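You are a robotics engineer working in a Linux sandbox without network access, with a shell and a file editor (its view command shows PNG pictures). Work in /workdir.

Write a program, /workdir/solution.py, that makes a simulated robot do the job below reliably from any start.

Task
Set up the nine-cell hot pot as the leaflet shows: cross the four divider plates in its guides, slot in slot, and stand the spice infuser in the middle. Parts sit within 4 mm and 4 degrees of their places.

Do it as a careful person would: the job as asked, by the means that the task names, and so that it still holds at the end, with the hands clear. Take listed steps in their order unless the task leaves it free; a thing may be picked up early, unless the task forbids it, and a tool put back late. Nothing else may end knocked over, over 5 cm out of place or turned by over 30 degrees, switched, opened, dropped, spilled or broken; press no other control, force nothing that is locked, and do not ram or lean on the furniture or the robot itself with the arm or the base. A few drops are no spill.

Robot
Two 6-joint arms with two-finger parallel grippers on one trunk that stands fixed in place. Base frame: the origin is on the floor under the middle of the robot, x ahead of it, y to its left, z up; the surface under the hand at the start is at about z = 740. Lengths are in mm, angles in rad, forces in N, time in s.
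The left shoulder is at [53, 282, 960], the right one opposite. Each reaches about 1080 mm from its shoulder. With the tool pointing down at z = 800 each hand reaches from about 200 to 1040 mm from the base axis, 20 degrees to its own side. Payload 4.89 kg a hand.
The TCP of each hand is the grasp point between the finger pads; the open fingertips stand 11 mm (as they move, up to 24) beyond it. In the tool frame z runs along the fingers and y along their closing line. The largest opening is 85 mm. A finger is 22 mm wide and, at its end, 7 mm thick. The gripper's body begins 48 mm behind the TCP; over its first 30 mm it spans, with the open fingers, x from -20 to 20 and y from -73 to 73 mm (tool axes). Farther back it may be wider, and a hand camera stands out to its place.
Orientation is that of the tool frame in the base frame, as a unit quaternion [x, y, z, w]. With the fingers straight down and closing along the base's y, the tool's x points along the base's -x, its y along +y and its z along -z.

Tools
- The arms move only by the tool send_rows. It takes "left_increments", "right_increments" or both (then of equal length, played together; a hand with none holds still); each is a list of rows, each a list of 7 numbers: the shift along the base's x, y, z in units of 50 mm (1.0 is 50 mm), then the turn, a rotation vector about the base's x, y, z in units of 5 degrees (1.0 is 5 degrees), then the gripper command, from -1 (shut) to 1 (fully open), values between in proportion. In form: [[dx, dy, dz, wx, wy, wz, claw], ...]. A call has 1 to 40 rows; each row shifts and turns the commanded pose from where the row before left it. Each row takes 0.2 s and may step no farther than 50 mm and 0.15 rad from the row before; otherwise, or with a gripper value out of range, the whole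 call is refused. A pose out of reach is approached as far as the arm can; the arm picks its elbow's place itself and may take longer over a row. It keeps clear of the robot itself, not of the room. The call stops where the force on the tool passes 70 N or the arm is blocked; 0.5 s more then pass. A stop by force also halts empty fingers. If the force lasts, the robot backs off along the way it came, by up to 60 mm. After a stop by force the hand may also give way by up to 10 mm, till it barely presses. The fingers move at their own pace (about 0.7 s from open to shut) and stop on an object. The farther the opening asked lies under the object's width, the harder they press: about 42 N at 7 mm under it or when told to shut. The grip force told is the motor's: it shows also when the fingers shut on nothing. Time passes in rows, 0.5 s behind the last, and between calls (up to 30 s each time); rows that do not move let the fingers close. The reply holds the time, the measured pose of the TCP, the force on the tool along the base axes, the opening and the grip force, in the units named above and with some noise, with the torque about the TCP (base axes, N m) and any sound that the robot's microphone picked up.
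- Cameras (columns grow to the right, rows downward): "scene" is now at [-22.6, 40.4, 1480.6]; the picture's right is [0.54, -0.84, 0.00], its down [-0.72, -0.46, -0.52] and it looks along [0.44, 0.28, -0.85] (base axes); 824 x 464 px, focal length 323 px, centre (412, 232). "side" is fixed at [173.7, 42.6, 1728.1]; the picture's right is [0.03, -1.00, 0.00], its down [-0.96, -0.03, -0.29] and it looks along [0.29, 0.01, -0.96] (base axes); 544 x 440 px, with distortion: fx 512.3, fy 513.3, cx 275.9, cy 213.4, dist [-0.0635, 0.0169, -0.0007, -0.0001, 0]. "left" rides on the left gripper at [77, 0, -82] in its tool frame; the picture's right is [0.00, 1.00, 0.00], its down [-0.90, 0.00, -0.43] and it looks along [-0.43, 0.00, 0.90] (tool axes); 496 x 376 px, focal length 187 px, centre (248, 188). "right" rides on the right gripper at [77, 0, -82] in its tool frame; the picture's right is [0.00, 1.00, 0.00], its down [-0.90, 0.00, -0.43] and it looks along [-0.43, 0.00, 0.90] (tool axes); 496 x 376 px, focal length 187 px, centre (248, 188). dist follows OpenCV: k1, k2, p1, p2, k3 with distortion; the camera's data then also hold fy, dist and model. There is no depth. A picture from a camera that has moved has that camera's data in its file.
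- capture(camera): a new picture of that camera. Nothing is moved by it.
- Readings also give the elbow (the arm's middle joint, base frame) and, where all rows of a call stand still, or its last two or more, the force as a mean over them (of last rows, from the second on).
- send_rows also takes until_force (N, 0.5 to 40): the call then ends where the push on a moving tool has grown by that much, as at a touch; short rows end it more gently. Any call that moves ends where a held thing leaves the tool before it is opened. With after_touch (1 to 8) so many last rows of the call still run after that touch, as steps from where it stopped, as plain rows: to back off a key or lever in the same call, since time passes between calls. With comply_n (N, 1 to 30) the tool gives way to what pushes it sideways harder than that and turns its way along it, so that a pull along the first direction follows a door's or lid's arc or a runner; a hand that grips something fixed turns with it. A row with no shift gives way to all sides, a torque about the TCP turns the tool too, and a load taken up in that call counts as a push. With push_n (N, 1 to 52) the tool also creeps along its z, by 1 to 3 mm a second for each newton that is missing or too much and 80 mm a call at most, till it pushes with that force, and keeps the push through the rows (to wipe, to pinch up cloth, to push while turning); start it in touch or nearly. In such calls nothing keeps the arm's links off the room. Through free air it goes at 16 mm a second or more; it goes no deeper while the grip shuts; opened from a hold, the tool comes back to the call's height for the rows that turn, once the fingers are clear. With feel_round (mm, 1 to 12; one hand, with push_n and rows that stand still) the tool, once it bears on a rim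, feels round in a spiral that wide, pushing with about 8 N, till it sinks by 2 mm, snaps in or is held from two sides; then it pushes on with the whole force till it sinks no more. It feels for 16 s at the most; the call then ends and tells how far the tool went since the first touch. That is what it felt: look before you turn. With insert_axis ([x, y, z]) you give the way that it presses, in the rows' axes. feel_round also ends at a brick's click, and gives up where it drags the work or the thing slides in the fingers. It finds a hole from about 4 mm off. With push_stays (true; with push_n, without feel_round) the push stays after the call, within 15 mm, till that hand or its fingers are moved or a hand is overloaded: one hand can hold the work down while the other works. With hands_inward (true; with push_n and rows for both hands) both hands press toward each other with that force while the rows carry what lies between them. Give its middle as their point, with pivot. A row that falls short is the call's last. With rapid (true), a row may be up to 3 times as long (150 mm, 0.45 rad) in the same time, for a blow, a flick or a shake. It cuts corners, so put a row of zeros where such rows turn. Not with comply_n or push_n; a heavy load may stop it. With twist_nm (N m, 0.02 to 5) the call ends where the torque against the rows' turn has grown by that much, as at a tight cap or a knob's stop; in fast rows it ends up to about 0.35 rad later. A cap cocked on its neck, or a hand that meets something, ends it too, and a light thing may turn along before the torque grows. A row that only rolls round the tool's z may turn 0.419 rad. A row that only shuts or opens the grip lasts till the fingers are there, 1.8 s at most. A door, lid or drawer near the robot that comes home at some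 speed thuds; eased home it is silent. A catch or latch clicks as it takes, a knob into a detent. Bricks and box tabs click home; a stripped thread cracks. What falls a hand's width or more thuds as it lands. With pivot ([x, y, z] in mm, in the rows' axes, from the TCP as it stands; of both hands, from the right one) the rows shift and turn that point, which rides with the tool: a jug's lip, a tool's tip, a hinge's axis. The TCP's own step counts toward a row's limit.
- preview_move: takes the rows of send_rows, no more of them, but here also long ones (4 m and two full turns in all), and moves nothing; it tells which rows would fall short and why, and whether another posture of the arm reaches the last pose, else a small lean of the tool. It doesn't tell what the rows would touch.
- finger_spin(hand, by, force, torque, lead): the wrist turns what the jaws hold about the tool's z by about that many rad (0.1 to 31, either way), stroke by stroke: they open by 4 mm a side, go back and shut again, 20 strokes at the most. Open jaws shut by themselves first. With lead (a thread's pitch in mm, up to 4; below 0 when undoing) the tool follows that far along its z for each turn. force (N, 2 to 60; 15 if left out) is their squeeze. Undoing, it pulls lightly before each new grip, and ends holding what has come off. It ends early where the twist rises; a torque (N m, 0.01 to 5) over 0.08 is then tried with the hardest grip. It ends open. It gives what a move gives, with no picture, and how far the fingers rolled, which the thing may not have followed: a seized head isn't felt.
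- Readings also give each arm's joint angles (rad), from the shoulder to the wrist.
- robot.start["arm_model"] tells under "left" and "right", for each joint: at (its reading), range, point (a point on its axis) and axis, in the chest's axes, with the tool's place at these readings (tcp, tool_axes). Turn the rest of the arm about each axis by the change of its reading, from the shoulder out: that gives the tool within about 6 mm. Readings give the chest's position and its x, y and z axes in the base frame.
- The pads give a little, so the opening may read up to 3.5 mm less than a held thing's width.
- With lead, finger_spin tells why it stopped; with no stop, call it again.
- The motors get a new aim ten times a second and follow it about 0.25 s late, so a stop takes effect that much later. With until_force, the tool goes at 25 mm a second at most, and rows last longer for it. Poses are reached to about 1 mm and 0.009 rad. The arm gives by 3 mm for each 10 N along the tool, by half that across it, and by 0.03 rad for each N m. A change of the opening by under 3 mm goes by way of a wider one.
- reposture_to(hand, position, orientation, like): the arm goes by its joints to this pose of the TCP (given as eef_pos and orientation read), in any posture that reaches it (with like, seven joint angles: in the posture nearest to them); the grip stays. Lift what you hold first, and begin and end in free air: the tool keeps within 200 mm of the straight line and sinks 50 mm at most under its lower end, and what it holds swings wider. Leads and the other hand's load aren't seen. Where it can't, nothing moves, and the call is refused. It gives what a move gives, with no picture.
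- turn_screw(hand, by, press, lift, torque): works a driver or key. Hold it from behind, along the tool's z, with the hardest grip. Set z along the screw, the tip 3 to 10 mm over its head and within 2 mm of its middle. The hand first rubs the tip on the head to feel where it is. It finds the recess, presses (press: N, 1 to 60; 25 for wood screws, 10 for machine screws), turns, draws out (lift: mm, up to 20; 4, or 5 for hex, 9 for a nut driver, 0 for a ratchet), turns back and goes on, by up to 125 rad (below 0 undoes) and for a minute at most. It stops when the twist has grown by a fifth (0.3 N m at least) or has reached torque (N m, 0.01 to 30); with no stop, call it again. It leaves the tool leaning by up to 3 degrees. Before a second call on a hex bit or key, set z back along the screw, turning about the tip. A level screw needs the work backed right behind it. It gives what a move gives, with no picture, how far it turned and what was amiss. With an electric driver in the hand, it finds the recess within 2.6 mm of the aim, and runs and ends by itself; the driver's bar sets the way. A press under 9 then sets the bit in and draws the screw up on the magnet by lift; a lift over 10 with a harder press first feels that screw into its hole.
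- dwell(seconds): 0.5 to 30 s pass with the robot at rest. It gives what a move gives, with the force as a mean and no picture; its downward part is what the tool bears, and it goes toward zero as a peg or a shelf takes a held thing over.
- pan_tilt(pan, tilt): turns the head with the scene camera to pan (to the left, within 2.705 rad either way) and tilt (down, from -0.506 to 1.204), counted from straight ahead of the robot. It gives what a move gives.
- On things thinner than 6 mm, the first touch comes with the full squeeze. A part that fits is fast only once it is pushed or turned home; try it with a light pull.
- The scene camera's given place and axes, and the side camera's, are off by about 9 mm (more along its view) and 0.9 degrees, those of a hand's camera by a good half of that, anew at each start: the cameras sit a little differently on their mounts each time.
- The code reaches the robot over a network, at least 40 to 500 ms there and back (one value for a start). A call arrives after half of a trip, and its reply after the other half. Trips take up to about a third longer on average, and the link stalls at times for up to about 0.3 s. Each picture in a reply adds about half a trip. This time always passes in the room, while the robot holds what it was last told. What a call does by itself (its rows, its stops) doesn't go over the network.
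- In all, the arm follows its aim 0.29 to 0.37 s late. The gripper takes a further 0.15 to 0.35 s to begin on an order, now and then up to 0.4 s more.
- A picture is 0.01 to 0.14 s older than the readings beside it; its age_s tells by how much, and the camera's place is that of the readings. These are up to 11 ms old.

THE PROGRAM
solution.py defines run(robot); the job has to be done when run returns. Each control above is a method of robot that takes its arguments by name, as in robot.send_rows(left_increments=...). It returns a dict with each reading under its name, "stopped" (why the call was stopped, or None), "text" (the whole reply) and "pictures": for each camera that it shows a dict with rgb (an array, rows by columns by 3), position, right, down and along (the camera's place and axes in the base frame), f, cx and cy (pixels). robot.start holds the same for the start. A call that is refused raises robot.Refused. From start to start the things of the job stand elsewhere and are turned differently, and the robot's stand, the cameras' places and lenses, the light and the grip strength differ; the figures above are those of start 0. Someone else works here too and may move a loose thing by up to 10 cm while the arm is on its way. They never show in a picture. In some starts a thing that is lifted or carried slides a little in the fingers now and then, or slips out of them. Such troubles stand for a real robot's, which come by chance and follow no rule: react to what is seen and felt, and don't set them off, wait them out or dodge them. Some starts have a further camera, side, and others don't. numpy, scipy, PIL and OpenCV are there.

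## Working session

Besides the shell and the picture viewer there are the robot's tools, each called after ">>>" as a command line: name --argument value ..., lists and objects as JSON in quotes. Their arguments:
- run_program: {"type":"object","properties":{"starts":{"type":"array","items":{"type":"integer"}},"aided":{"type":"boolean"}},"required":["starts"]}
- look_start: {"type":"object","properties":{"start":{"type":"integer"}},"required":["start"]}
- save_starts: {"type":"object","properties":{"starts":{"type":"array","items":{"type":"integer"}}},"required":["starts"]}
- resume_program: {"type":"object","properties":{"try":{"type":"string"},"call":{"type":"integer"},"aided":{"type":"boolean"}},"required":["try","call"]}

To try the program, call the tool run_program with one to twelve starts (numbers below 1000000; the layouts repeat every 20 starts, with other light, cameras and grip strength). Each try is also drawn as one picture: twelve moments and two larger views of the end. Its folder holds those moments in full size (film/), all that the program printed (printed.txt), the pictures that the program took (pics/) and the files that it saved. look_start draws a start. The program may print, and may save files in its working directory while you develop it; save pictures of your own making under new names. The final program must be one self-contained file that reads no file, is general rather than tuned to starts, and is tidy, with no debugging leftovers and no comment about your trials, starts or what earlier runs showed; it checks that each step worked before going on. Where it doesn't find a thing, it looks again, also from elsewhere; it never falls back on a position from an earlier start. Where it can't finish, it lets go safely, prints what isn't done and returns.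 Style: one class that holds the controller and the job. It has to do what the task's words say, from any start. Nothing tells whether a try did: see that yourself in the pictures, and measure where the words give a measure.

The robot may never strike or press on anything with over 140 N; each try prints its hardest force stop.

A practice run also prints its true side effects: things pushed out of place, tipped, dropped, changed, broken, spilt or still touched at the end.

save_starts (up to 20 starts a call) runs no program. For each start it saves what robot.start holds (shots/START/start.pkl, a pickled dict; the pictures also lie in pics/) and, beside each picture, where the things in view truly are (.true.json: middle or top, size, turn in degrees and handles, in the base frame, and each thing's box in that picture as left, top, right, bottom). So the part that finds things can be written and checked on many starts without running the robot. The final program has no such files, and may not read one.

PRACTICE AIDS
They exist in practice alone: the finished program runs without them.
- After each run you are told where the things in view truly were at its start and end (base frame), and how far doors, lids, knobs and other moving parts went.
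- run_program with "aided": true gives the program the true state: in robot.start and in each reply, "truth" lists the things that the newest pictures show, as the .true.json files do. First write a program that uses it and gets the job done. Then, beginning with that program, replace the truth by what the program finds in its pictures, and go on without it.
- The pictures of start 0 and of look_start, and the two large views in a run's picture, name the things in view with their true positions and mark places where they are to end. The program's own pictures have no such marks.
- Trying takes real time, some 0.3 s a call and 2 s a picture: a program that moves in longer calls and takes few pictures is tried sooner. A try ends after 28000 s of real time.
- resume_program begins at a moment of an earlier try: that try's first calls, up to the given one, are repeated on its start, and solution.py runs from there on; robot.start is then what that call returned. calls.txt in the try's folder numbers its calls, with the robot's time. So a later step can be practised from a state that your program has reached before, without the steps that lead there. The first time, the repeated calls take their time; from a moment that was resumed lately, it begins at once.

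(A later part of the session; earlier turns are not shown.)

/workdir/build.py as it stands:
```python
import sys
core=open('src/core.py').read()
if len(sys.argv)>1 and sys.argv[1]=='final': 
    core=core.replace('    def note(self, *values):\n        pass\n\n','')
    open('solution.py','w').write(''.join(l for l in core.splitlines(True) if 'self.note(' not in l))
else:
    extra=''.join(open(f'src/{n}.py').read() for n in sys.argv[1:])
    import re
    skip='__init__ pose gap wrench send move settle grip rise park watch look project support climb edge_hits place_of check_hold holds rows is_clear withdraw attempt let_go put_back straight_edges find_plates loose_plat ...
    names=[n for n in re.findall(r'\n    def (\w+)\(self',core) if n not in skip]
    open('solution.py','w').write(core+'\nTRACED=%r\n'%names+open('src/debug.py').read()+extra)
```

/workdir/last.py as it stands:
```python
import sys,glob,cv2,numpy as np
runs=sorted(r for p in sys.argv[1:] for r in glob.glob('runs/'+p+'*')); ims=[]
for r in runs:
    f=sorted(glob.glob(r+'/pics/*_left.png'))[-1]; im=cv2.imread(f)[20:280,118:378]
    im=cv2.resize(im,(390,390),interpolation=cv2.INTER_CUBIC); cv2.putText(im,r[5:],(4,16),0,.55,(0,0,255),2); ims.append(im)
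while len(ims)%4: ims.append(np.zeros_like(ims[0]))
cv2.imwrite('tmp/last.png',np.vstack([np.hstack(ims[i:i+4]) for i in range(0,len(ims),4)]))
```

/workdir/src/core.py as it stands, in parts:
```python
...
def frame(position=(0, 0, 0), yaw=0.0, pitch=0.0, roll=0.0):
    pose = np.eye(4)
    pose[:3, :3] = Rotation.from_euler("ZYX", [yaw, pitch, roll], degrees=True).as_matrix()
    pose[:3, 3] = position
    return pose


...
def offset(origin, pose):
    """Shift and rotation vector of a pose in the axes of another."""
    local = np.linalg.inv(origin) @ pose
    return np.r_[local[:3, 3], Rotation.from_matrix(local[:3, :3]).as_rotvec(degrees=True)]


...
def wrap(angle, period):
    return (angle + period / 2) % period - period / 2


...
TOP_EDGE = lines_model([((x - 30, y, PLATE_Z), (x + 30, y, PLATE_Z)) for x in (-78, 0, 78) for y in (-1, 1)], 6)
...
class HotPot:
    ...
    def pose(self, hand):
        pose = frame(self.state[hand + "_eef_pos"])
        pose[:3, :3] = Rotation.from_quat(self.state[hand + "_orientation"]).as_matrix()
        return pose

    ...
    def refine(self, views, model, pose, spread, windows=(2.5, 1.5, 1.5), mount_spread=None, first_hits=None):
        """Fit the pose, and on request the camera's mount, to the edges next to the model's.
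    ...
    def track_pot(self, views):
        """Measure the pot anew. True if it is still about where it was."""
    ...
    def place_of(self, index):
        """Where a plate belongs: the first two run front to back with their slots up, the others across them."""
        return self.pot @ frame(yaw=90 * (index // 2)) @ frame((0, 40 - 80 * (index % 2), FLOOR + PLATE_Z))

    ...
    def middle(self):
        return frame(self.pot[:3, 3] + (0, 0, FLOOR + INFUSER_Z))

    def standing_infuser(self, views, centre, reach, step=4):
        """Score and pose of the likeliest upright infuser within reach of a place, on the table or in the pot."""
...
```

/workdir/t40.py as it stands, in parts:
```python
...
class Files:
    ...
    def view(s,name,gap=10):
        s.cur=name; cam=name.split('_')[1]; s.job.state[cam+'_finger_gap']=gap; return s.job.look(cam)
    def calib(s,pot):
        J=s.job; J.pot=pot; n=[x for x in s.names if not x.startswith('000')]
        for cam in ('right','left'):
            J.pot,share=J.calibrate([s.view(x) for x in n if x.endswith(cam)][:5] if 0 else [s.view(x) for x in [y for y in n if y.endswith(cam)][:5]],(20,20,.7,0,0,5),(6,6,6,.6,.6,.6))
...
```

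>>> run_program --starts '[57,58,59,60,61,62,63,64,65,66,67,68]' --aided false

```text
start 57: the program ran to its end; ended at 612 s after 342 calls; force stops 0; side effects: none; picture: runs/036_start57/film.png
truly, at the start (base frame, mm): square pot middle [415.0, 163.0, 785.0], turned -94.0 degrees; divider plate middle [346.0, -47.0, 792.0], turned 16.0 degrees; divider plate middle [356.0, -81.0, 792.0], turned 16.0 degrees; divider plate middle [366.0, -116.0, 792.0], turned 16.0 degrees; divider plate middle [376.0, -151.0, 792.0], turned 16.0 degrees; spice infuser middle [439.0, 369.0, 792.0], turned -161.0 degrees; leaflet middle [695.0, 64.0, 873.0], turned -86.0 degrees; plate holder middle [361.0, -97.0, 758.0], turned -74.0 degrees; test key middle [442.0, -490.0, 811.0], slid to -0.0 (shut 0.0, open 3.0)
truly, at the end (base frame, mm): square pot middle [415.0, 163.0, 785.0], turned -94.0 degrees; divider plate middle [418.0, 203.0, 784.0], turned -4.0 degrees; divider plate middle [413.0, 123.0, 784.0], turned -4.0 degrees; divider plate middle [375.0, 166.0, 784.0], turned 86.0 degrees; divider plate middle [455.0, 159.0, 784.0], turned 85.0 degrees; spice infuser middle [414.0, 162.0, 796.0], turned -162.0 degrees; test key middle [442.0, -490.0, 811.0], slid to -0.0 (shut 0.0, open 3.0); leaflet middle [785.0, -520.0, 873.0], turned -90.0 degrees; blue lane button middle [471.0, -644.0, 764.0], turned -90.0 degrees
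truly, parts that move: test key slides from 0 (shut) to 3 (open) mm: -0 at the start, -0 to -0 on the way, -0 at the end
The hot pot is set up.

start 58: the program ran to its end; ended at 501 s after 371 calls; force stops 0; side effects: none; picture: runs/036_start58/film.png
truly, at the start (base frame, mm): square pot middle [516.0, 70.0, 785.0], turned -90.0 degrees; divider plate middle [459.0, -146.0, 792.0], turned 20.0 degrees; divider plate middle [471.0, -180.0, 792.0], turned 20.0 degrees; divider plate middle [483.0, -214.0, 792.0], turned 20.0 degrees; divider plate middle [495.0, -248.0, 792.0], turned 20.0 degrees; spice infuser middle [514.0, 281.0, 792.0], turned 138.0 degrees; test key middle [542.0, -590.0, 811.0], slid to -0.0 (shut 0.0, open 3.0); leaflet middle [885.0, -620.0, 873.0], turned -90.0 degrees; blue lane button middle [571.0, -744.0, 764.0], turned -90.0 degrees; leaflet middle [808.0, 27.0, 873.0], turned -82.0 degrees; plate holder middle [476.0, -196.0, 758.0], turned -70.0 degrees
truly, at the end (base frame, mm): square pot middle [516.0, 70.0, 785.0], turned -90.0 degrees; divider plate middle [516.0, 110.0, 784.0], turned 0.0 degrees; divider plate middle [516.0, 30.0, 784.0], turned 0.0 degrees; divider plate middle [476.0, 70.0, 784.0], turned 90.0 degrees; divider plate middle [556.0, 70.0, 784.0], turned 90.0 degrees; spice infuser middle [516.0, 69.0, 796.0], turned 138.0 degrees; test key middle [542.0, -590.0, 811.0], slid to -0.0 (shut 0.0, open 3.0); plate holder middle [476.0, -196.0, 758.0], turned -70.0 degrees
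truly, parts that move: test key slides from 0 (shut) to 3 (open) mm: -0 at the start, -0 to -0 on the way, -0 at the end
The hot pot is set up.

start 59: the program ran to its end; ended at 505 s after 333 calls; force stops 0; side effects: none; picture: runs/036_start59/film.png
truly, at the start (base frame, mm): square pot middle [374.0, 155.0, 785.0], turned -89.0 degrees; divider plate middle [466.0, -55.0, 792.0], turned -17.0 degrees; divider plate middle [456.0, -90.0, 792.0], turned -17.0 degrees; divider plate middle [445.0, -124.0, 792.0], turned -17.0 degrees; divider plate middle [435.0, -159.0, 792.0], turned -17.0 degrees; spice infuser middle [366.0, 368.0, 792.0], turned -57.0 degrees; leaflet middle [724.0, 163.0, 873.0], turned -87.0 degrees; leaflet middle [785.0, -520.0, 873.0], turned -90.0 degrees; test key middle [442.0, -490.0, 811.0], slid to -0.0 (shut 0.0, open 3.0); plate holder middle [451.0, -105.0, 758.0], turned -107.0 degrees
truly, at the end (base frame, mm): 
truly, parts that move: test key slides from 0 (shut) to 3 (open) mm: -0 at the start, -0 to -0 on the way, -0 at the end
The hot pot is set up.

start 60: the program ran to its end; ended at 462 s after 344 calls; force stops 0; side effects: none; picture: runs/036_start60/film.png
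truly, at the start (base frame, mm): square pot middle [419.0, 160.0, 785.0], turned -91.0 degrees; divider plate middle [422.0, -37.0, 792.0], turned -4.0 degrees; divider plate middle [419.0, -73.0, 792.0], turned -4.0 degrees; divider plate middle [416.0, -109.0, 792.0], turned -4.0 degrees; divider plate middle [414.0, -145.0, 792.0], turned -4.0 degrees; spice infuser middle [375.0, 374.0, 792.0], turned -179.0 degrees; leaflet middle [729.0, 117.0, 873.0], turned -76.0 degrees; test key middle [442.0, -490.0, 811.0], slid to -0.0 (shut 0.0, open 3.0); plate holder middle [418.0, -89.0, 758.0], turned -94.0 degrees; leaflet middle [785.0, -520.0, 873.0], turned -90.0 degrees
truly, at the end (base frame, mm): square pot middle [419.0, 160.0, 785.0], turned -91.0 degrees; divider plate middle [420.0, 200.0, 784.0], turned -1.0 degrees; divider plate middle [419.0, 120.0, 784.0], turned -1.0 degrees; divider plate middle [379.0, 161.0, 784.0], turned 89.0 degrees; divider plate middle [460.0, 160.0, 784.0], turned 89.0 degrees; spice infuser middle [420.0, 158.0, 796.0], turned -178.0 degrees; test key middle [442.0, -490.0, 811.0], slid to -0.0 (shut 0.0, open 3.0); leaflet middle [785.0, -520.0, 873.0], turned -90.0 degrees; plate holder middle [418.0, -89.0, 758.0], turned -94.0 degrees; blue lane button middle [471.0, -644.0, 764.0], turned -90.0 degrees
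truly, parts that move: test key slides from 0 (shut) to 3 (open) mm: -0 at the start, -0 to -0 on the way, -0 at the end
The hot pot is set up.

start 61: the program ran to its end; ended at 458 s after 339 calls; force stops 0; side effects: none; picture: runs/036_start61/film.png
truly, at the start (base frame, mm): square pot middle [454.0, 155.0, 785.0], turned -89.0 degrees; divider plate middle [510.0, -70.0, 792.0], turned -13.0 degrees; divider plate middle [502.0, -105.0, 792.0], turned -13.0 degrees; divider plate middle [494.0, -141.0, 792.0], turned -13.0 degrees; divider plate middle [486.0, -176.0, 792.0], turned -13.0 degrees; spice infuser middle [445.0, 362.0, 792.0], turned 139.0 degrees; plate holder middle [498.0, -122.0, 758.0], turned -103.0 degrees; leaflet middle [780.0, 196.0, 873.0], turned -87.0 degrees; test key middle [492.0, -490.0, 811.0], slid to -0.0 (shut 0.0, open 3.0); leaflet middle [835.0, -520.0, 873.0], turned -90.0 degrees
truly, at the end (base frame, mm): square pot middle [454.0, 155.0, 785.0], turned -89.0 degrees; divider plate middle [453.0, 195.0, 784.0], turned 1.0 degrees; divider plate middle [455.0, 115.0, 784.0], turned 1.0 degrees; divider plate middle [413.0, 154.0, 784.0], turned 92.0 degrees; divider plate middle [494.0, 157.0, 784.0], turned 91.0 degrees; spice infuser middle [454.0, 153.0, 796.0], turned 139.0 degrees; test key middle [492.0, -490.0, 811.0], slid to -0.0 (shut 0.0, open 3.0); plate holder middle [498.0, -122.0, 758.0], turned -103.0 degrees; blue lane button middle [521.0, -644.0, 764.0], turned -90.0 degrees; leaflet middle [835.0, -520.0, 873.0], turned -90.0 degrees
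truly, parts that move: test key slides from 0 (shut) to 3 (open) mm: -0 at the start, -0 to -0 on the way, -0 at the end
The hot pot is set up.

start 62: the program ran to its end; ended at 683 s after 420 calls; force stops 0; side effects: none; picture: runs/036_start62/film.png
truly, at the start (base frame, mm): square pot middle [381.0, 155.0, 785.0], turned -92.0 degrees; divider plate middle [327.0, -43.0, 792.0], turned 7.0 degrees; divider plate middle [331.0, -78.0, 792.0], turned 7.0 degrees; divider plate middle [336.0, -114.0, 792.0], turned 7.0 degrees; divider plate middle [340.0, -150.0, 792.0], turned 7.0 degrees; spice infuser middle [437.0, 361.0, 792.0], turned -154.0 degrees; leaflet middle [724.0, 147.0, 873.0], turned -99.0 degrees; plate holder middle [333.0, -95.0, 758.0], turned -83.0 degrees; test key middle [442.0, -490.0, 811.0], slid to -0.0 (shut 0.0, open 3.0)
truly, at the end (base frame, mm): square pot middle [381.0, 154.0, 785.0], turned -92.0 degrees; divider plate middle [382.0, 193.0, 784.0], turned -2.0 degrees; divider plate middle [380.0, 114.0, 784.0], turned -2.0 degrees; divider plate middle [341.0, 154.0, 784.0], turned 88.0 degrees; divider plate middle [421.0, 152.0, 784.0], turned -92.0 degrees; spice infuser middle [380.0, 154.0, 796.0], turned -153.0 degrees; test key middle [442.0, -490.0, 811.0], slid to -0.0 (shut 0.0, open 3.0); leaflet middle [785.0, -520.0, 873.0], turned -90.0 degrees; blue lane button middle [471.0, -644.0, 764.0], turned -90.0 degrees
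truly, parts that move: test key slides from 0 (shut) to 3 (open) mm: -0 at the start, -0 to -0 on the way, -0 at the end
The hot pot is set up.

start 63: the program ran to its end; ended at 569 s after 351 calls; force stops 0; side effects: none; picture: runs/036_start63/film.png
truly, at the start (base frame, mm): square pot middle [377.0, 257.0, 785.0], turned -92.0 degrees; divider plate middle [348.0, 46.0, 792.0], turned 4.0 degrees; divider plate middle [350.0, 10.0, 792.0], turned 4.0 degrees; divider plate middle [353.0, -26.0, 792.0], turned 4.0 degrees; divider plate middle [355.0, -62.0, 792.0], turned 4.0 degrees; spice infuser middle [468.0, 483.0, 792.0], turned 155.0 degrees; leaflet middle [678.0, 192.0, 873.0], turned -76.0 degrees; plate holder middle [351.0, -7.0, 758.0], turned -86.0 degrees
truly, at the end (base frame, mm): square pot middle [377.0, 256.0, 785.0], turned -92.0 degrees; divider plate middle [379.0, 296.0, 784.0], turned -2.0 degrees; divider plate middle [376.0, 216.0, 784.0], turned -2.0 degrees; divider plate middle [338.0, 257.0, 784.0], turned 88.0 degrees; divider plate middle [417.0, 255.0, 784.0], turned 88.0 degrees; spice infuser middle [376.0, 257.0, 796.0], turned 155.0 degrees; test key middle [442.0, -390.0, 811.0], slid to -0.0 (shut 0.0, open 3.0); leaflet middle [785.0, -420.0, 873.0], turned -90.0 degrees; blue lane button middle [471.0, -544.0, 764.0], turned -90.0 degrees; button holder middle [396.0, -570.0, 752.0], turned -90.0 degrees
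truly, parts that move: test key slides from 0 (shut) to 3 (open) mm: -0 at the start, -0 to -0 on the way, -0 at the end
The hot pot is set up.

start 64: the program ran to its end; ended at 506 s after 338 calls; force stops 0; side effects: none; picture: runs/036_start64/film.png
truly, at the start (base frame, mm): square pot middle [440.0, 121.0, 785.0], turned -89.0 degrees; divider plate middle [464.0, -110.0, 792.0], turned -19.0 degrees; divider plate middle [452.0, -144.0, 792.0], turned -19.0 degrees; divider plate middle [441.0, -178.0, 792.0], turned -19.0 degrees; divider plate middle [429.0, -212.0, 792.0], turned -19.0 degrees; spice infuser middle [473.0, 321.0, 792.0], turned 145.0 degrees; plate holder middle [447.0, -160.0, 758.0], turned -109.0 degrees; leaflet middle [788.0, 94.0, 873.0], turned -82.0 degrees; test key middle [492.0, -540.0, 811.0], slid to -0.0 (shut 0.0, open 3.0)
truly, at the end (base frame, mm): square pot middle [440.0, 121.0, 785.0], turned -89.0 degrees; divider plate middle [439.0, 161.0, 784.0], turned 1.0 degrees; divider plate middle [441.0, 81.0, 784.0], turned 1.0 degrees; divider plate middle [400.0, 120.0, 784.0], turned 91.0 degrees; divider plate middle [480.0, 122.0, 784.0], turned 91.0 degrees; spice infuser middle [441.0, 119.0, 796.0], turned 145.0 degrees; test key middle [492.0, -540.0, 811.0], slid to -0.0 (shut 0.0, open 3.0); plate holder middle [447.0, -160.0, 758.0], turned -109.0 degrees
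truly, parts that move: test key slides from 0 (shut) to 3 (open) mm: -0 at the start, -0 to -0 on the way, -0 at the end
The hot pot is set up.

start 65: the program ran to its end; ended at 487 s after 332 calls; force stops 0; side effects: none; picture: runs/036_start65/film.png
truly, at the start (base frame, mm): square pot middle [419.0, 59.0, 785.0], turned -87.0 degrees; divider plate middle [484.0, -149.0, 792.0], turned 12.0 degrees; divider plate middle [492.0, -184.0, 792.0], turned 12.0 degrees; divider plate middle [499.0, -220.0, 792.0], turned 12.0 degrees; divider plate middle [506.0, -255.0, 792.0], turned 12.0 degrees; spice infuser middle [346.0, 297.0, 792.0], turned 72.0 degrees; leaflet middle [796.0, 55.0, 873.0], turned -97.0 degrees; test key middle [492.0, -590.0, 811.0], slid to -0.0 (shut 0.0, open 3.0); plate holder middle [495.0, -201.0, 758.0], turned -78.0 degrees; leaflet middle [835.0, -620.0, 873.0], turned -90.0 degrees
truly, at the end (base frame, mm): square pot middle [419.0, 59.0, 785.0], turned -87.0 degrees; divider plate middle [417.0, 99.0, 784.0], turned 3.0 degrees; divider plate middle [421.0, 19.0, 784.0], turned 3.0 degrees; divider plate middle [380.0, 57.0, 784.0], turned 93.0 degrees; divider plate middle [460.0, 61.0, 784.0], turned 93.0 degrees; spice infuser middle [418.0, 60.0, 796.0], turned 65.0 degrees; test key middle [492.0, -590.0, 811.0], slid to -0.0 (shut 0.0, open 3.0); plate holder middle [495.0, -201.0, 758.0], turned -78.0 degrees
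truly, parts that move: test key slides from 0 (shut) to 3 (open) mm: -0 at the start, -0 to -0 on the way, -0 at the end
The hot pot is set up.

start 66: the program ran to its end; ended at 495 s after 329 calls; force stops 0; side effects: none; picture: runs/036_start66/film.png
truly, at the start (base frame, mm): square pot middle [495.0, 179.0, 785.0], turned -86.0 degrees; divider plate middle [544.0, -57.0, 792.0], turned -30.0 degrees; divider plate middle [526.0, -88.0, 792.0], turned -30.0 degrees; divider plate middle [508.0, -119.0, 792.0], turned -30.0 degrees; divider plate middle [489.0, -150.0, 792.0], turned -30.0 degrees; spice infuser middle [494.0, 382.0, 792.0], turned 160.0 degrees; plate holder middle [517.0, -102.0, 758.0], turned -120.0 degrees; test key middle [492.0, -490.0, 811.0], slid to -0.0 (shut 0.0, open 3.0); leaflet middle [781.0, 114.0, 873.0], turned -88.0 degrees
truly, at the end (base frame, mm): square pot middle [495.0, 179.0, 785.0], turned -86.0 degrees; divider plate middle [492.0, 218.0, 784.0], turned 4.0 degrees; divider plate middle [498.0, 139.0, 784.0], turned 4.0 degrees; divider plate middle [455.0, 175.0, 784.0], turned 94.0 degrees; divider plate middle [535.0, 180.0, 784.0], turned 94.0 degrees; spice infuser middle [494.0, 178.0, 796.0], turned 160.0 degrees; test key middle [492.0, -490.0, 811.0], slid to -0.0 (shut 0.0, open 3.0); plate holder middle [517.0, -104.0, 758.0], turned -120.0 degrees; blue lane button middle [521.0, -644.0, 764.0], turned -90.0 degrees; leaflet middle [835.0, -520.0, 873.0], turned -90.0 degrees
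truly, parts that move: test key slides from 0 (shut) to 3 (open) mm: -0 at the start, -0 to -0 on the way, -0 at the end
The hot pot is set up.

start 67: the program ran to its end; ended at 547 s after 374 calls; force stops 0; side effects: none; picture: runs/036_start67/film.png
truly, at the start (base frame, mm): square pot middle [417.0, 111.0, 785.0], turned -87.0 degrees; divider plate middle [418.0, -113.0, 792.0], turned -13.0 degrees; divider plate middle [411.0, -148.0, 792.0], turned -13.0 degrees; divider plate middle [403.0, -184.0, 792.0], turned -13.0 degrees; divider plate middle [395.0, -219.0, 792.0], turned -13.0 degrees; spice infuser middle [324.0, 312.0, 792.0], turned 109.0 degrees; leaflet middle [714.0, 51.0, 873.0], turned -83.0 degrees; test key middle [442.0, -540.0, 811.0], slid to -0.0 (shut 0.0, open 3.0); plate holder middle [407.0, -165.0, 758.0], turned -103.0 degrees; leaflet middle [785.0, -570.0, 873.0], turned -90.0 degrees
truly, at the end (base frame, mm): 
truly, parts that move: test key slides from 0 (shut) to 3 (open) mm: -0 at the start, -0 to -0 on the way, -0 at the end
The hot pot is set up.

start 68: the program ran to its end; ended at 499 s after 372 calls; force stops 0; side effects: none; picture: runs/036_start68/film.png
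truly, at the start (base frame, mm): square pot middle [436.0, 158.0, 785.0], turned -89.0 degrees; divider plate middle [345.0, -50.0, 792.0], turned -6.0 degrees; divider plate middle [341.0, -86.0, 792.0], turned -6.0 degrees; divider plate middle [337.0, -122.0, 792.0], turned -6.0 degrees; divider plate middle [333.0, -158.0, 792.0], turned -6.0 degrees; spice infuser middle [480.0, 364.0, 792.0], turned -65.0 degrees; leaflet middle [773.0, 63.0, 873.0], turned -91.0 degrees; plate holder middle [339.0, -103.0, 758.0], turned -96.0 degrees; test key middle [442.0, -490.0, 811.0], slid to -0.0 (shut 0.0, open 3.0)
truly, at the end (base frame, mm): square pot middle [436.0, 158.0, 785.0], turned -89.0 degrees; divider plate middle [435.0, 197.0, 784.0], turned 1.0 degrees; divider plate middle [436.0, 117.0, 784.0], turned 1.0 degrees; divider plate middle [396.0, 157.0, 784.0], turned 91.0 degrees; divider plate middle [476.0, 157.0, 784.0], turned 91.0 degrees; spice infuser middle [435.0, 157.0, 796.0], turned -64.0 degrees; test key middle [442.0, -490.0, 811.0], slid to -0.0 (shut 0.0, open 3.0); leaflet middle [785.0, -520.0, 873.0], turned -90.0 degrees
truly, parts that move: test key slides from 0 (shut) to 3 (open) mm: -0 at the start, -0 to -0 on the way, -0 at the end
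The hot pot is set up.
```

```bash
cd /workdir && python last.py 036 && cat > t44.py <<'E'
import sys,re; from t40 import *
run=sys.argv[1]
POTS={57:(415,163,-94),58:(516,70,-90),59:(374,155,-89),60:(419,160,-91),61:(454,155,-89),62:(381,155,-92),63:(377,257,-92),64:(440,121,-89),65:(419,59,-87),66:(495,179,-86),67:(417,111,-87),68:(436,158,-89)}
BY={k%20:v for k,v in POTS.items()}; BY.update({k%20:v for k,v in __import__('t40').POTS.items()})
for d in sorted(glob.glob(f'runs/{run}_start*')):
    k=int(d.split('start')[1]); x,y,a=BY[k%20]
    F=Files(d[5:]); J=F.job; F.calib(frame((x,y,740),wrap(a,90)))
    seq=''.join(n.split('_')[1][0] for n in F.names if not n.startswith('000'))
    sc=[i for i,n in enumerate(F.names) if n.endswith('scene')][2:]
    out=[]
    for i in sc:
        v=F.view(F.names[i+1]); c=v.pose[:3,3]+(-23,0,0); out.append(J.standing_infuser([v],c,60,3)[1][:2,3])
        v=F.view(F.names[i+2],38); out.append(J.standing_infuser([v],out[-1],10,2)[0].round(2))
    V=[F.view(F.names[-2],38),F.view(F.names[-1])]; J.track_pot(V[:1])
    inf=offset(J.middle(),J.standing_infuser(V,J.pot[:3,3],12,2)[1])[:2]
    pl=[offset(J.place_of(i),J.refine(V,TOP_EDGE,J.place_of(i),(0,3,3,0,2,2),(2.5,1.5))[0]) for i in range(4)]
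    print(k,seq,'\n   seen',*out,'| end: infuser',inf,'plates y,z,pitch,yaw max',np.abs(np.array(pl))[:,[1,2,4,5]].max(0))
E
python t44.py 036 2>&1 | grep -v Warn
```

```text
57 srrrrrlllllrlrrrrlrlrrrrlrlrrrrlrlrrrrlrlslllrlr 
   seen [438.4 369. ] 0.98 | end: infuser [-0.6 -0.7] plates y,z,pitch,yaw max [0.6 3.1 0.5 0.1]
58 srrrrrlllllrlrrrrlrlrrrrlrlrrrrlrlrrrrlrlslllrlrllr 
   seen [514.8 281.6] 0.91 | end: infuser [-0.9 -0.7] plates y,z,pitch,yaw max [0.9 3.4 0.4 0.1]
59 srrrrrlllllrlrrrrlrlrrrrlrlrrrrlrlrrrrlrlslllrlr 
   seen [365.6 368. ] 0.99 | end: infuser [-1.3  0.4] plates y,z,pitch,yaw max [0.8 3.5 1.3 0.2]
60 srrrrrlllllrlrrrrlrlrrrrlrlrrrrlrlrrrrlrlslllrlr 
   seen [376.2 374.1] 1.03 | end: infuser [ 0.3 -2. ] plates y,z,pitch,yaw max [0.6 2.4 0.9 0.1]
61 srrrrrlllllrlrrrrlrlrrrrlrlrrrrlrlrrrrlrlslllrlr 
   seen [444.7 361.2] 0.95 | end: infuser [ 0.5 -1.1] plates y,z,pitch,yaw max [0.7 2.9 0.6 0.1]
62 srrrrrlllllrlrrrrlrlrrrrlrlrrrrlrlrrrrlrrlrlrlslllrlrllr 
   seen [436.5 360.7] 0.99 | end: infuser [-0.4  0.3] plates y,z,pitch,yaw max [0.6 1.8 1.  0.2]
63 srrrrrlllllrlrrrrlrlrrrrlrlrrrrlrlrrrrlrlslllrlr 
   seen [469.2 483.9] 1.01 | end: infuser [-1.3  0.4] plates y,z,pitch,yaw max [1.  4.  1.1 0.3]
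64 srrrrrlllllrlrrrrlrlrrrrlrlrrrrlrlrrrrlrlslllrlr 
   seen [474.6 321.3] 0.95 | end: infuser [-0.1 -1.7] plates y,z,pitch,yaw max [0.6 2.5 0.8 0.4]
65 srrrrrlllllrlrrrrlrlrrrrlrlrrrrlrlrrrrlrlslllrlr 
   seen [345.5 296.7] 0.98 | end: infuser [-1.2  0.5] plates y,z,pitch,yaw max [0.8 1.6 1.  0.2]
66 srrrrrlllllrlrrrrlrlrrrrlrlrrrrlrlrrrrlrlslllrlr 
   seen [493.6 382. ] 0.93 | end: infuser [ 0.2 -0.5] plates y,z,pitch,yaw max [0.8 3.3 1.1 0.2]
67 srrrrrlllllrlrrrrlrlrrrrlrlrrrrlrlrrrrlrlslllrslllrlr 
   seen [325.2 311.6] 0.25 [396.7 326.2] 0.98 | end: infuser [-0.1 -0.3] plates y,z,pitch,yaw max [0.8 1.5 0.7 0.1]
68 srrrrrlllllrlrrrrlrlrrrrlrlrrrrlrlrrrrlrlslllrlrllr 
   seen [480.5 364.2] 0.93 | end: infuser [-0.8 -0.9] plates y,z,pitch,yaw max [1.2 3.2 0.4 0.4]
```

View /workdir/tmp/last.png

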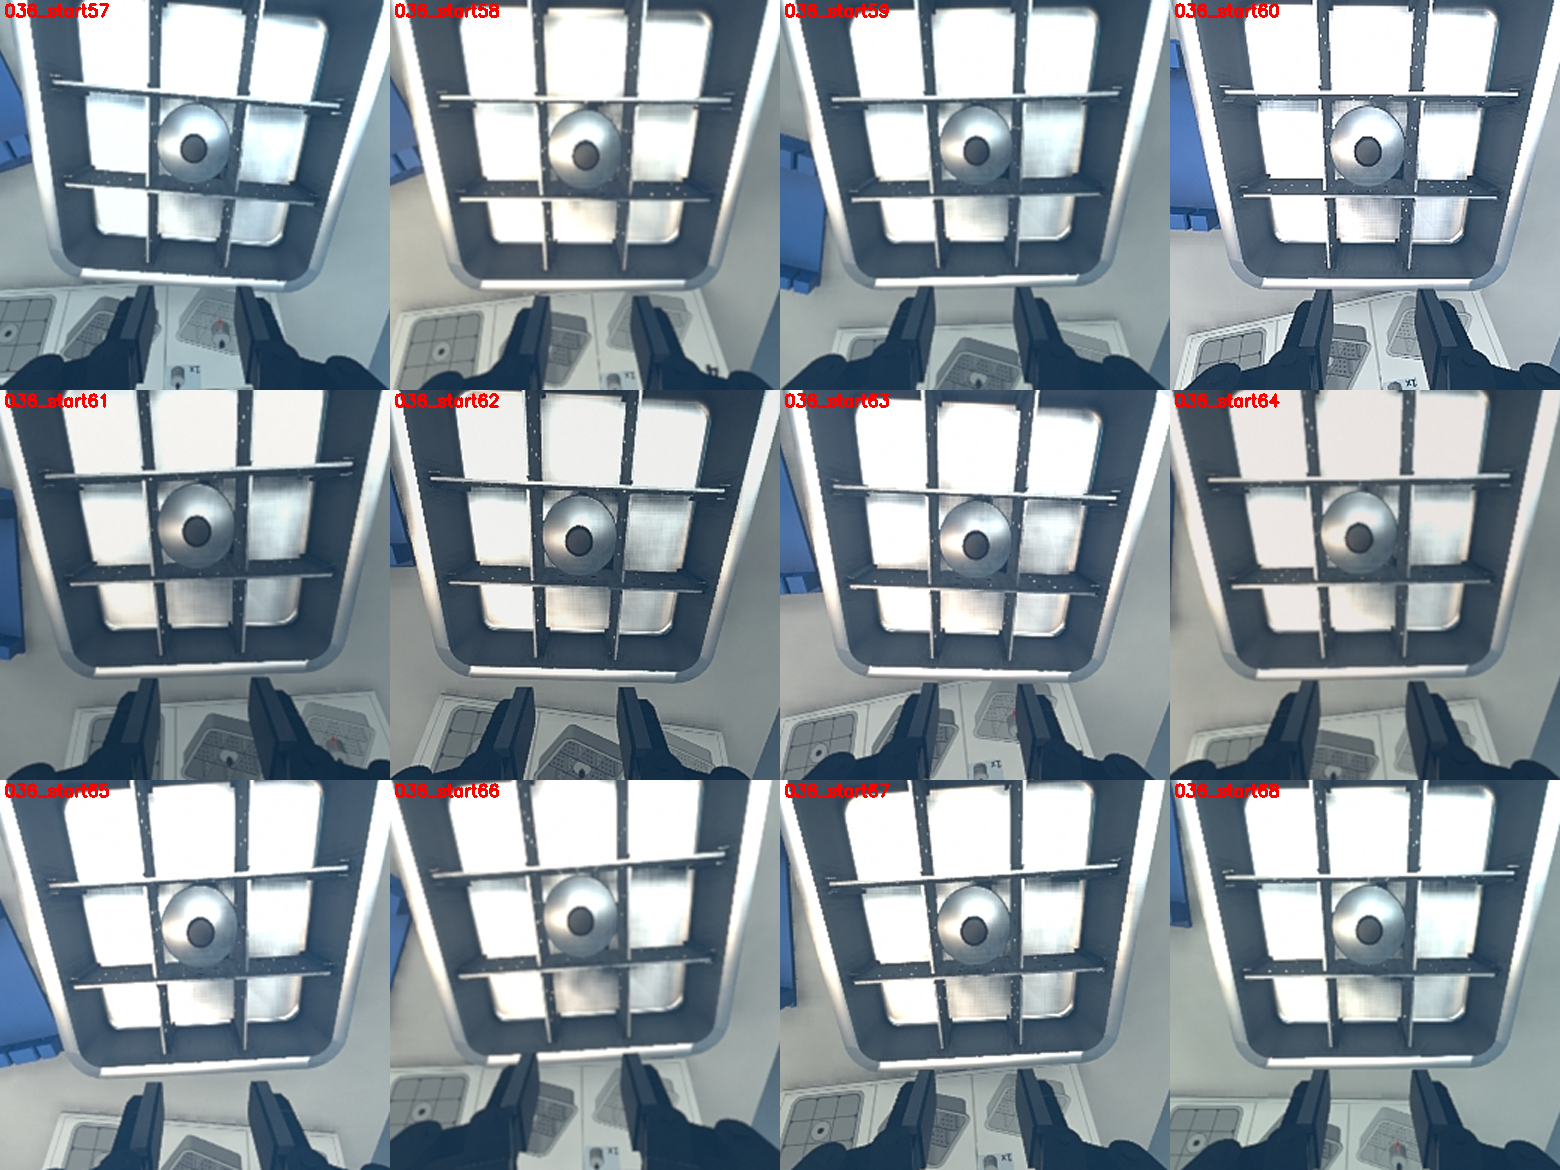

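```bash
cd /workdir && ls runs/036_start62 runs/036_start62/pics | head -20; wc -l runs/036_start62/calls.txt; grep -n "capture\|pan_tilt" runs/036_start62/calls.txt | cut -c1-110 | sed -n 30,60p; sed -n 235,345p runs/036_start62/calls.txt | cut -c1-120 | awk 'NR%6==0'
```

```text
runs/036_start62:
calls.txt
film
film.png
pics
printed.txt
solution.py

runs/036_start62/pics:
000_left.json
000_left.png
000_right.json
000_right.png
000_scene.json
000_scene.png
000_side.json
000_side.png
005_scene.json
005_scene.png
008_right.json
420 runs/036_start62/calls.txt
169:169 263.4 s capture
171:171 273.8 s capture
180:180 291.0 s capture
181:181 291.3 s capture
231:231 350.4 s capture
232:232 350.7 s capture
234:234 355.3 s capture
236:236 360.3 s capture
238:238 369.1 s capture
260:260 414.9 s capture
261:261 415.1 s capture
263:263 418.1 s capture
265:265 423.1 s capture
272:272 446.5 s capture
295:295 502.7 s capture
296:296 502.9 s capture
357:357 574.0 s capture
358:358 574.2 s capture
363:363 587.4 s pan_tilt
364:364 587.6 s capture
366:366 591.7 s capture
370:370 596.2 s capture
379:379 616.8 s capture
380:380 617.0 s capture
394:394 641.0 s capture
395:395 641.3 s capture
399:399 645.8 s capture
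415:415 671.1 s capture
416:416 671.4 s capture
240 373.4 s send_rows
246 382.3 s send_rows
252 393.1 s send_rows
258 410.4 s send_rows
264 422.9 s send_rows
270 443.3 s send_rows
276 455.1 s send_rows
282 475.1 s send_rows
288 484.9 s send_rows
294 502.5 s send_rows
300 509.9 s send_rows
306 516.3 s send_rows
312 522.7 s send_rows
318 529.1 s send_rows
324 535.4 s send_rows
330 541.8 s send_rows
336 548.2 s send_rows
342 554.5 s send_rows
```

View /workdir/runs/036_start62/film.png

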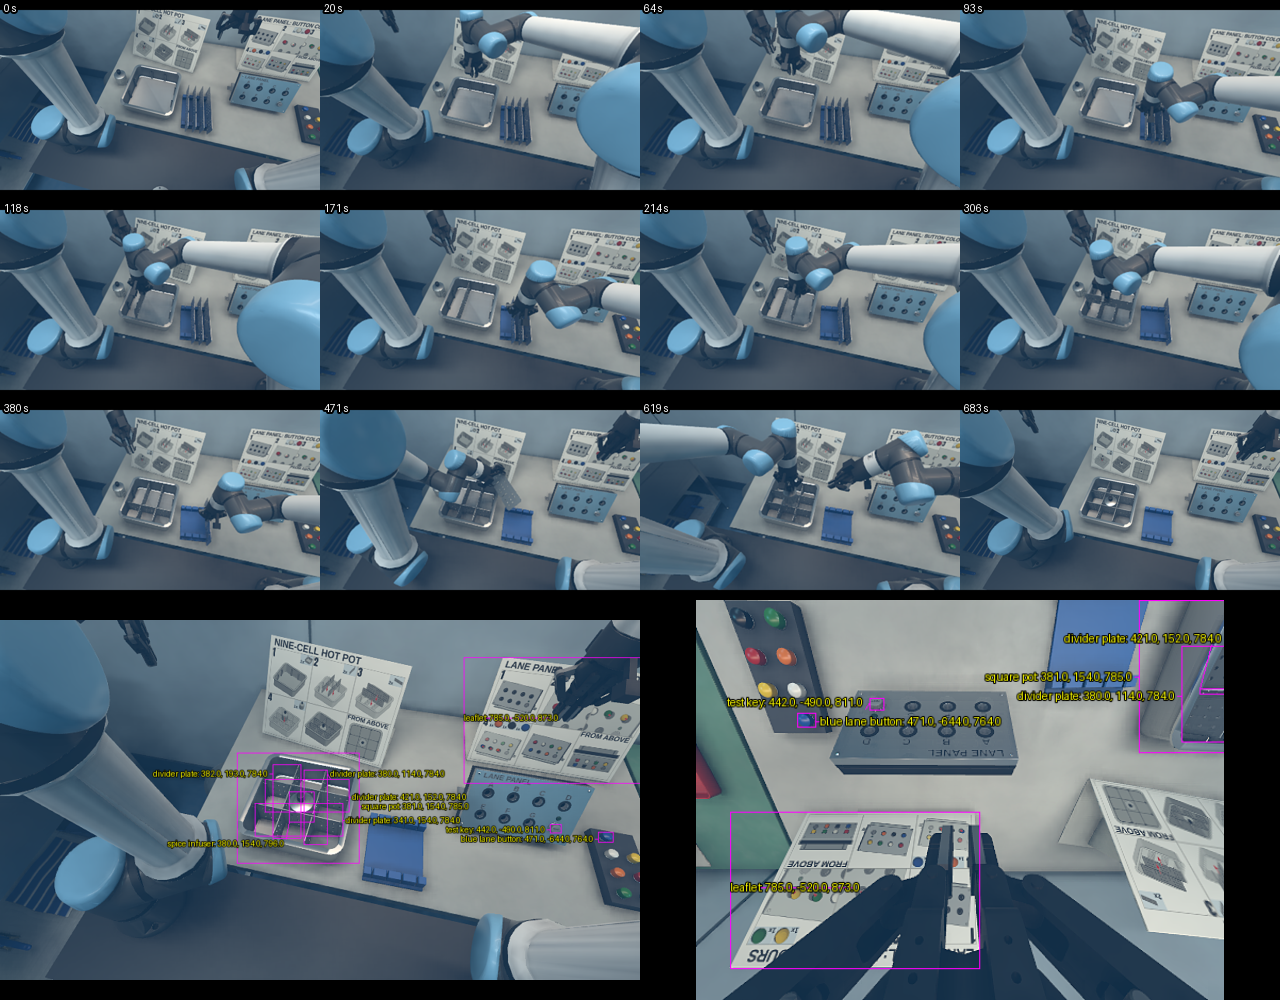

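```bash
cd /workdir && python - <<'E'
import cv2,numpy as np,glob
fs=sorted(glob.glob('runs/036_start62/pics/*.png'))
fs=[f for f in fs if 236<=int(f.split('/')[-1][:3])<=296]
print(fs)
ims=[]
for f in fs:
    im=cv2.imread(f); cv2.putText(im,f.split('/')[-1],(4,16),0,.55,(0,0,255),2); ims.append(im)
while len(ims)%3: ims.append(np.zeros_like(ims[0]))
cv2.imwrite('tmp/m.png',np.vstack([np.hstack(ims[i:i+3]) for i in range(0,len(ims),3)]))
E
sed -n 238,262p runs/036_start62/calls.txt | tr '\n' ';'
```

```text
['runs/036_start62/pics/266_right.png', 'runs/036_start62/pics/267_left.png', 'runs/036_start62/pics/269_right.png', 'runs/036_start62/pics/272_right.png', 'runs/036_start62/pics/274_right.png']
238 369.1 s capture;239 370.8 s send_rows;240 373.4 s send_rows;241 374.7 s send_rows;242 375.9 s send_rows;243 377.2 s send_rows;244 378.6 s send_rows;245 379.9 s send_rows;246 382.3 s send_rows;247 384.6 s send_rows;248 387.0 s send_rows;249 388.3 s send_rows;250 389.8 s send_rows;251 391.0 s send_rows;252 393.1 s send_rows;253 395.1 s send_rows;254 398.4 s send_rows;255 399.7 s send_rows;256 400.7 s send_rows;257 405.4 s send_rows;258 410.4 s send_rows;259 414.7 s send_rows;260 414.9 s capture;261 415.1 s capture;262 418.0 s send_rows;
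```

View /workdir/tmp/m.png

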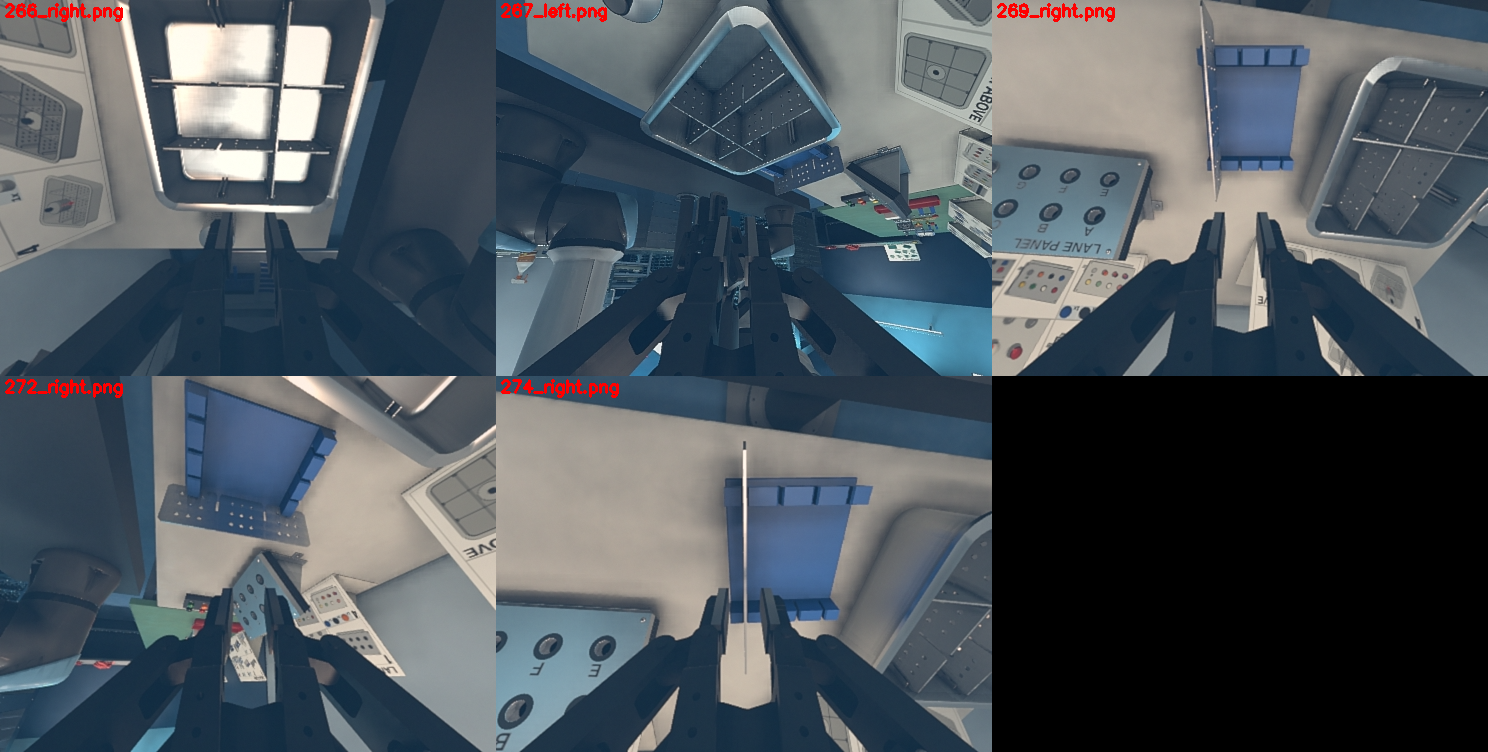

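```bash
cd /workdir && python - <<'E'
import cv2,numpy as np,glob
fs=sorted(glob.glob('runs/036_start62/pics/*.png'))
fs=[f for f in fs if 274<int(f.split('/')[-1][:3])][:7]
fs=[fs[i] for i in (0,2,3,4,5,6)]
ims=[]
for f in fs:
    im=cv2.imread(f); cv2.putText(im,f.split('/')[-1],(4,16),0,.55,(0,0,255),2); ims.append(im)
cv2.imwrite('tmp/m.png',np.vstack([np.hstack(ims[i:i+3]) for i in range(0,len(ims),3)]))
E
```

```text
(no output)
```

View /workdir/tmp/m.png

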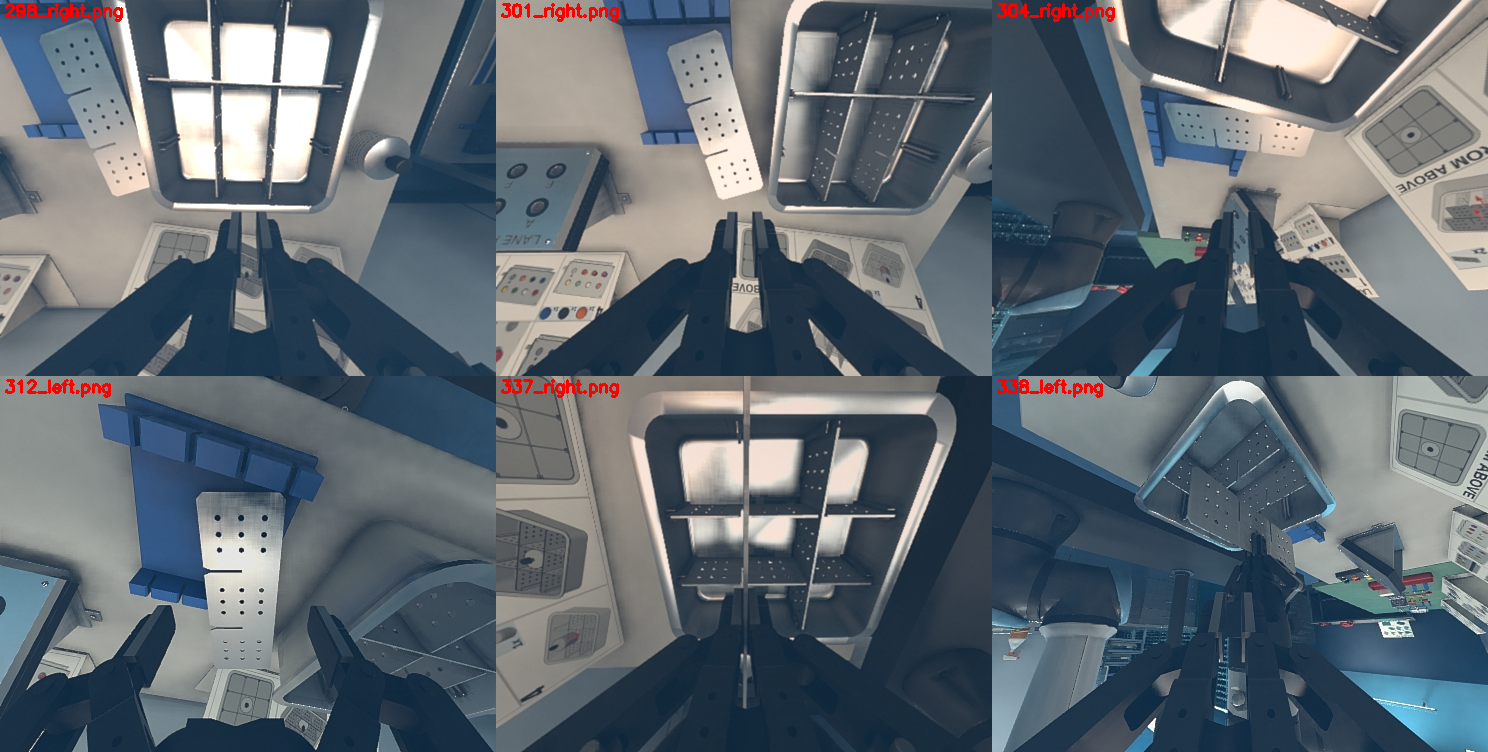

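```bash
cd /workdir && python mkres.py && python build.py res
```

```text
runs/027_start0/state.pkl 280 484.1
runs/027_start1/state.pkl 242 461.7
runs/027_start10/state.pkl 186 283.2
runs/027_start11/state.pkl 53 120.8
runs/027_start2/state.pkl 308 463.9
runs/027_start3/state.pkl 123 199.8
runs/027_start4/state.pkl 51 127.9
runs/027_start5/state.pkl 182 302.1
runs/027_start6/state.pkl 188 290.5
runs/027_start7/state.pkl 121 239.8
runs/027_start8/state.pkl 192 317.1
runs/027_start9/state.pkl 190 337.2
```

>>> resume_program --try "027_start8" --call 192 --aided true

```text
start 8: the program ran to its end; ended at 4267 s after 3146 calls; force stops 0; side effects: none; picture: runs/037_start8/film.png
truly, at the start (base frame, mm): square pot middle [436.0, 158.0, 785.0], turned -89.0 degrees; divider plate middle [345.0, -50.0, 792.0], turned -6.0 degrees; divider plate middle [341.0, -86.0, 792.0], turned -6.0 degrees; divider plate middle [337.0, -122.0, 792.0], turned -6.0 degrees; divider plate middle [333.0, -158.0, 792.0], turned -6.0 degrees; spice infuser middle [480.0, 364.0, 792.0], turned -65.0 degrees; leaflet middle [773.0, 63.0, 873.0], turned -91.0 degrees; test key middle [442.0, -490.0, 811.0], slid to -0.0 (shut 0.0, open 3.0); leaflet middle [785.0, -520.0, 873.0], turned -90.0 degrees; plate holder middle [339.0, -103.0, 758.0], turned -96.0 degrees
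truly, at the end (base frame, mm): square pot middle [436.0, 162.0, 785.0], turned -89.0 degrees; divider plate middle [436.0, 202.0, 784.0], turned 1.0 degrees; divider plate middle [436.0, 121.0, 784.0], turned 1.0 degrees; divider plate middle [381.0, 83.0, 828.0], turned 59.0 degrees; divider plate middle [283.0, -152.0, 791.0], turned -9.0 degrees; spice infuser middle [480.0, 364.0, 792.0], turned -65.0 degrees; test key middle [442.0, -490.0, 811.0], slid to -0.0 (shut 0.0, open 3.0); leaflet middle [785.0, -520.0, 873.0], turned -90.0 degrees; blue lane button middle [471.0, -644.0, 764.0], turned -90.0 degrees
truly, parts that move: test key slides from 0 (shut) to 3 (open) mm: -0 at the start, -0 to -0 on the way, -0 at the end
SETBACK call 620 the plate did not go into its guides~
SETBACK call 1212 the plate did not go into its guides~
SETBACK call 1253 the fingers met something on their way i~
SETBACK call 1291 the fingers met something on their way i~
SETBACK call 1875 the plate did not go into its guides~
SETBACK call 2514 the plate did not go into its guides~
SETBACK call 3131 the plate did not go into its guides~
Not done: plate 2, plate 3, plate 4, the infuser (the plate did not go into its guides)
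```

>>> resume_program --try "027_start0" --call 280 --aided true

```text
start 0: the program ran to its end; ended at 660 s after 90 calls; force stops 0; side effects: none; picture: runs/038_start0/film.png
truly, at the start (base frame, mm): square pot middle [419.0, 160.0, 785.0], turned -91.0 degrees; divider plate middle [422.0, -37.0, 792.0], turned -4.0 degrees; divider plate middle [419.0, -73.0, 792.0], turned -4.0 degrees; divider plate middle [416.0, -109.0, 792.0], turned -4.0 degrees; divider plate middle [414.0, -145.0, 792.0], turned -4.0 degrees; spice infuser middle [375.0, 374.0, 792.0], turned -179.0 degrees; leaflet middle [729.0, 117.0, 873.0], turned -76.0 degrees; test key middle [442.0, -490.0, 811.0], slid to -0.0 (shut 0.0, open 3.0); plate holder middle [418.0, -89.0, 758.0], turned -94.0 degrees; leaflet middle [785.0, -520.0, 873.0], turned -90.0 degrees
truly, at the end (base frame, mm): 
truly, parts that move: test key slides from 0 (shut) to 3 (open) mm: -0 at the start, -0 to -0 on the way, -0 at the end
ONE PLATE SET
```

>>> resume_program --try "027_start10" --call 186 --aided true

```text
start 10: the program ran to its end; ended at 399 s after 76 calls; force stops 0; side effects: none; picture: runs/039_start10/film.png
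truly, at the start (base frame, mm): square pot middle [402.0, 160.0, 785.0], turned -86.0 degrees; divider plate middle [391.0, -45.0, 792.0], turned -9.0 degrees; divider plate middle [386.0, -80.0, 792.0], turned -9.0 degrees; divider plate middle [380.0, -116.0, 792.0], turned -9.0 degrees; divider plate middle [375.0, -151.0, 792.0], turned -9.0 degrees; spice infuser middle [346.0, 383.0, 792.0], turned -77.0 degrees; leaflet middle [744.0, 192.0, 873.0], turned -94.0 degrees; plate holder middle [383.0, -97.0, 758.0], turned -99.0 degrees; test key middle [442.0, -490.0, 811.0], slid to -0.0 (shut 0.0, open 3.0); leaflet middle [785.0, -520.0, 873.0], turned -90.0 degrees
truly, at the end (base frame, mm): square pot middle [402.0, 160.0, 785.0], turned -86.0 degrees; divider plate middle [400.0, 200.0, 784.0], turned 4.0 degrees; divider plate middle [405.0, 120.0, 784.0], turned 4.0 degrees; divider plate middle [381.0, -44.0, 777.0], turned 1.0 degrees; divider plate middle [363.0, 159.0, 784.0], turned 94.0 degrees; spice infuser middle [346.0, 383.0, 792.0], turned -77.0 degrees; leaflet middle [744.0, 192.0, 873.0], turned -94.0 degrees; test key middle [442.0, -490.0, 811.0], slid to -0.0 (shut 0.0, open 3.0); leaflet middle [785.0, -520.0, 873.0], turned -90.0 degrees; blue lane button middle [471.0, -644.0, 764.0], turned -90.0 degrees
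truly, parts that move: test key slides from 0 (shut) to 3 (open) mm: -0 at the start, -0 to -0 on the way, -0 at the end
ONE PLATE SET
```

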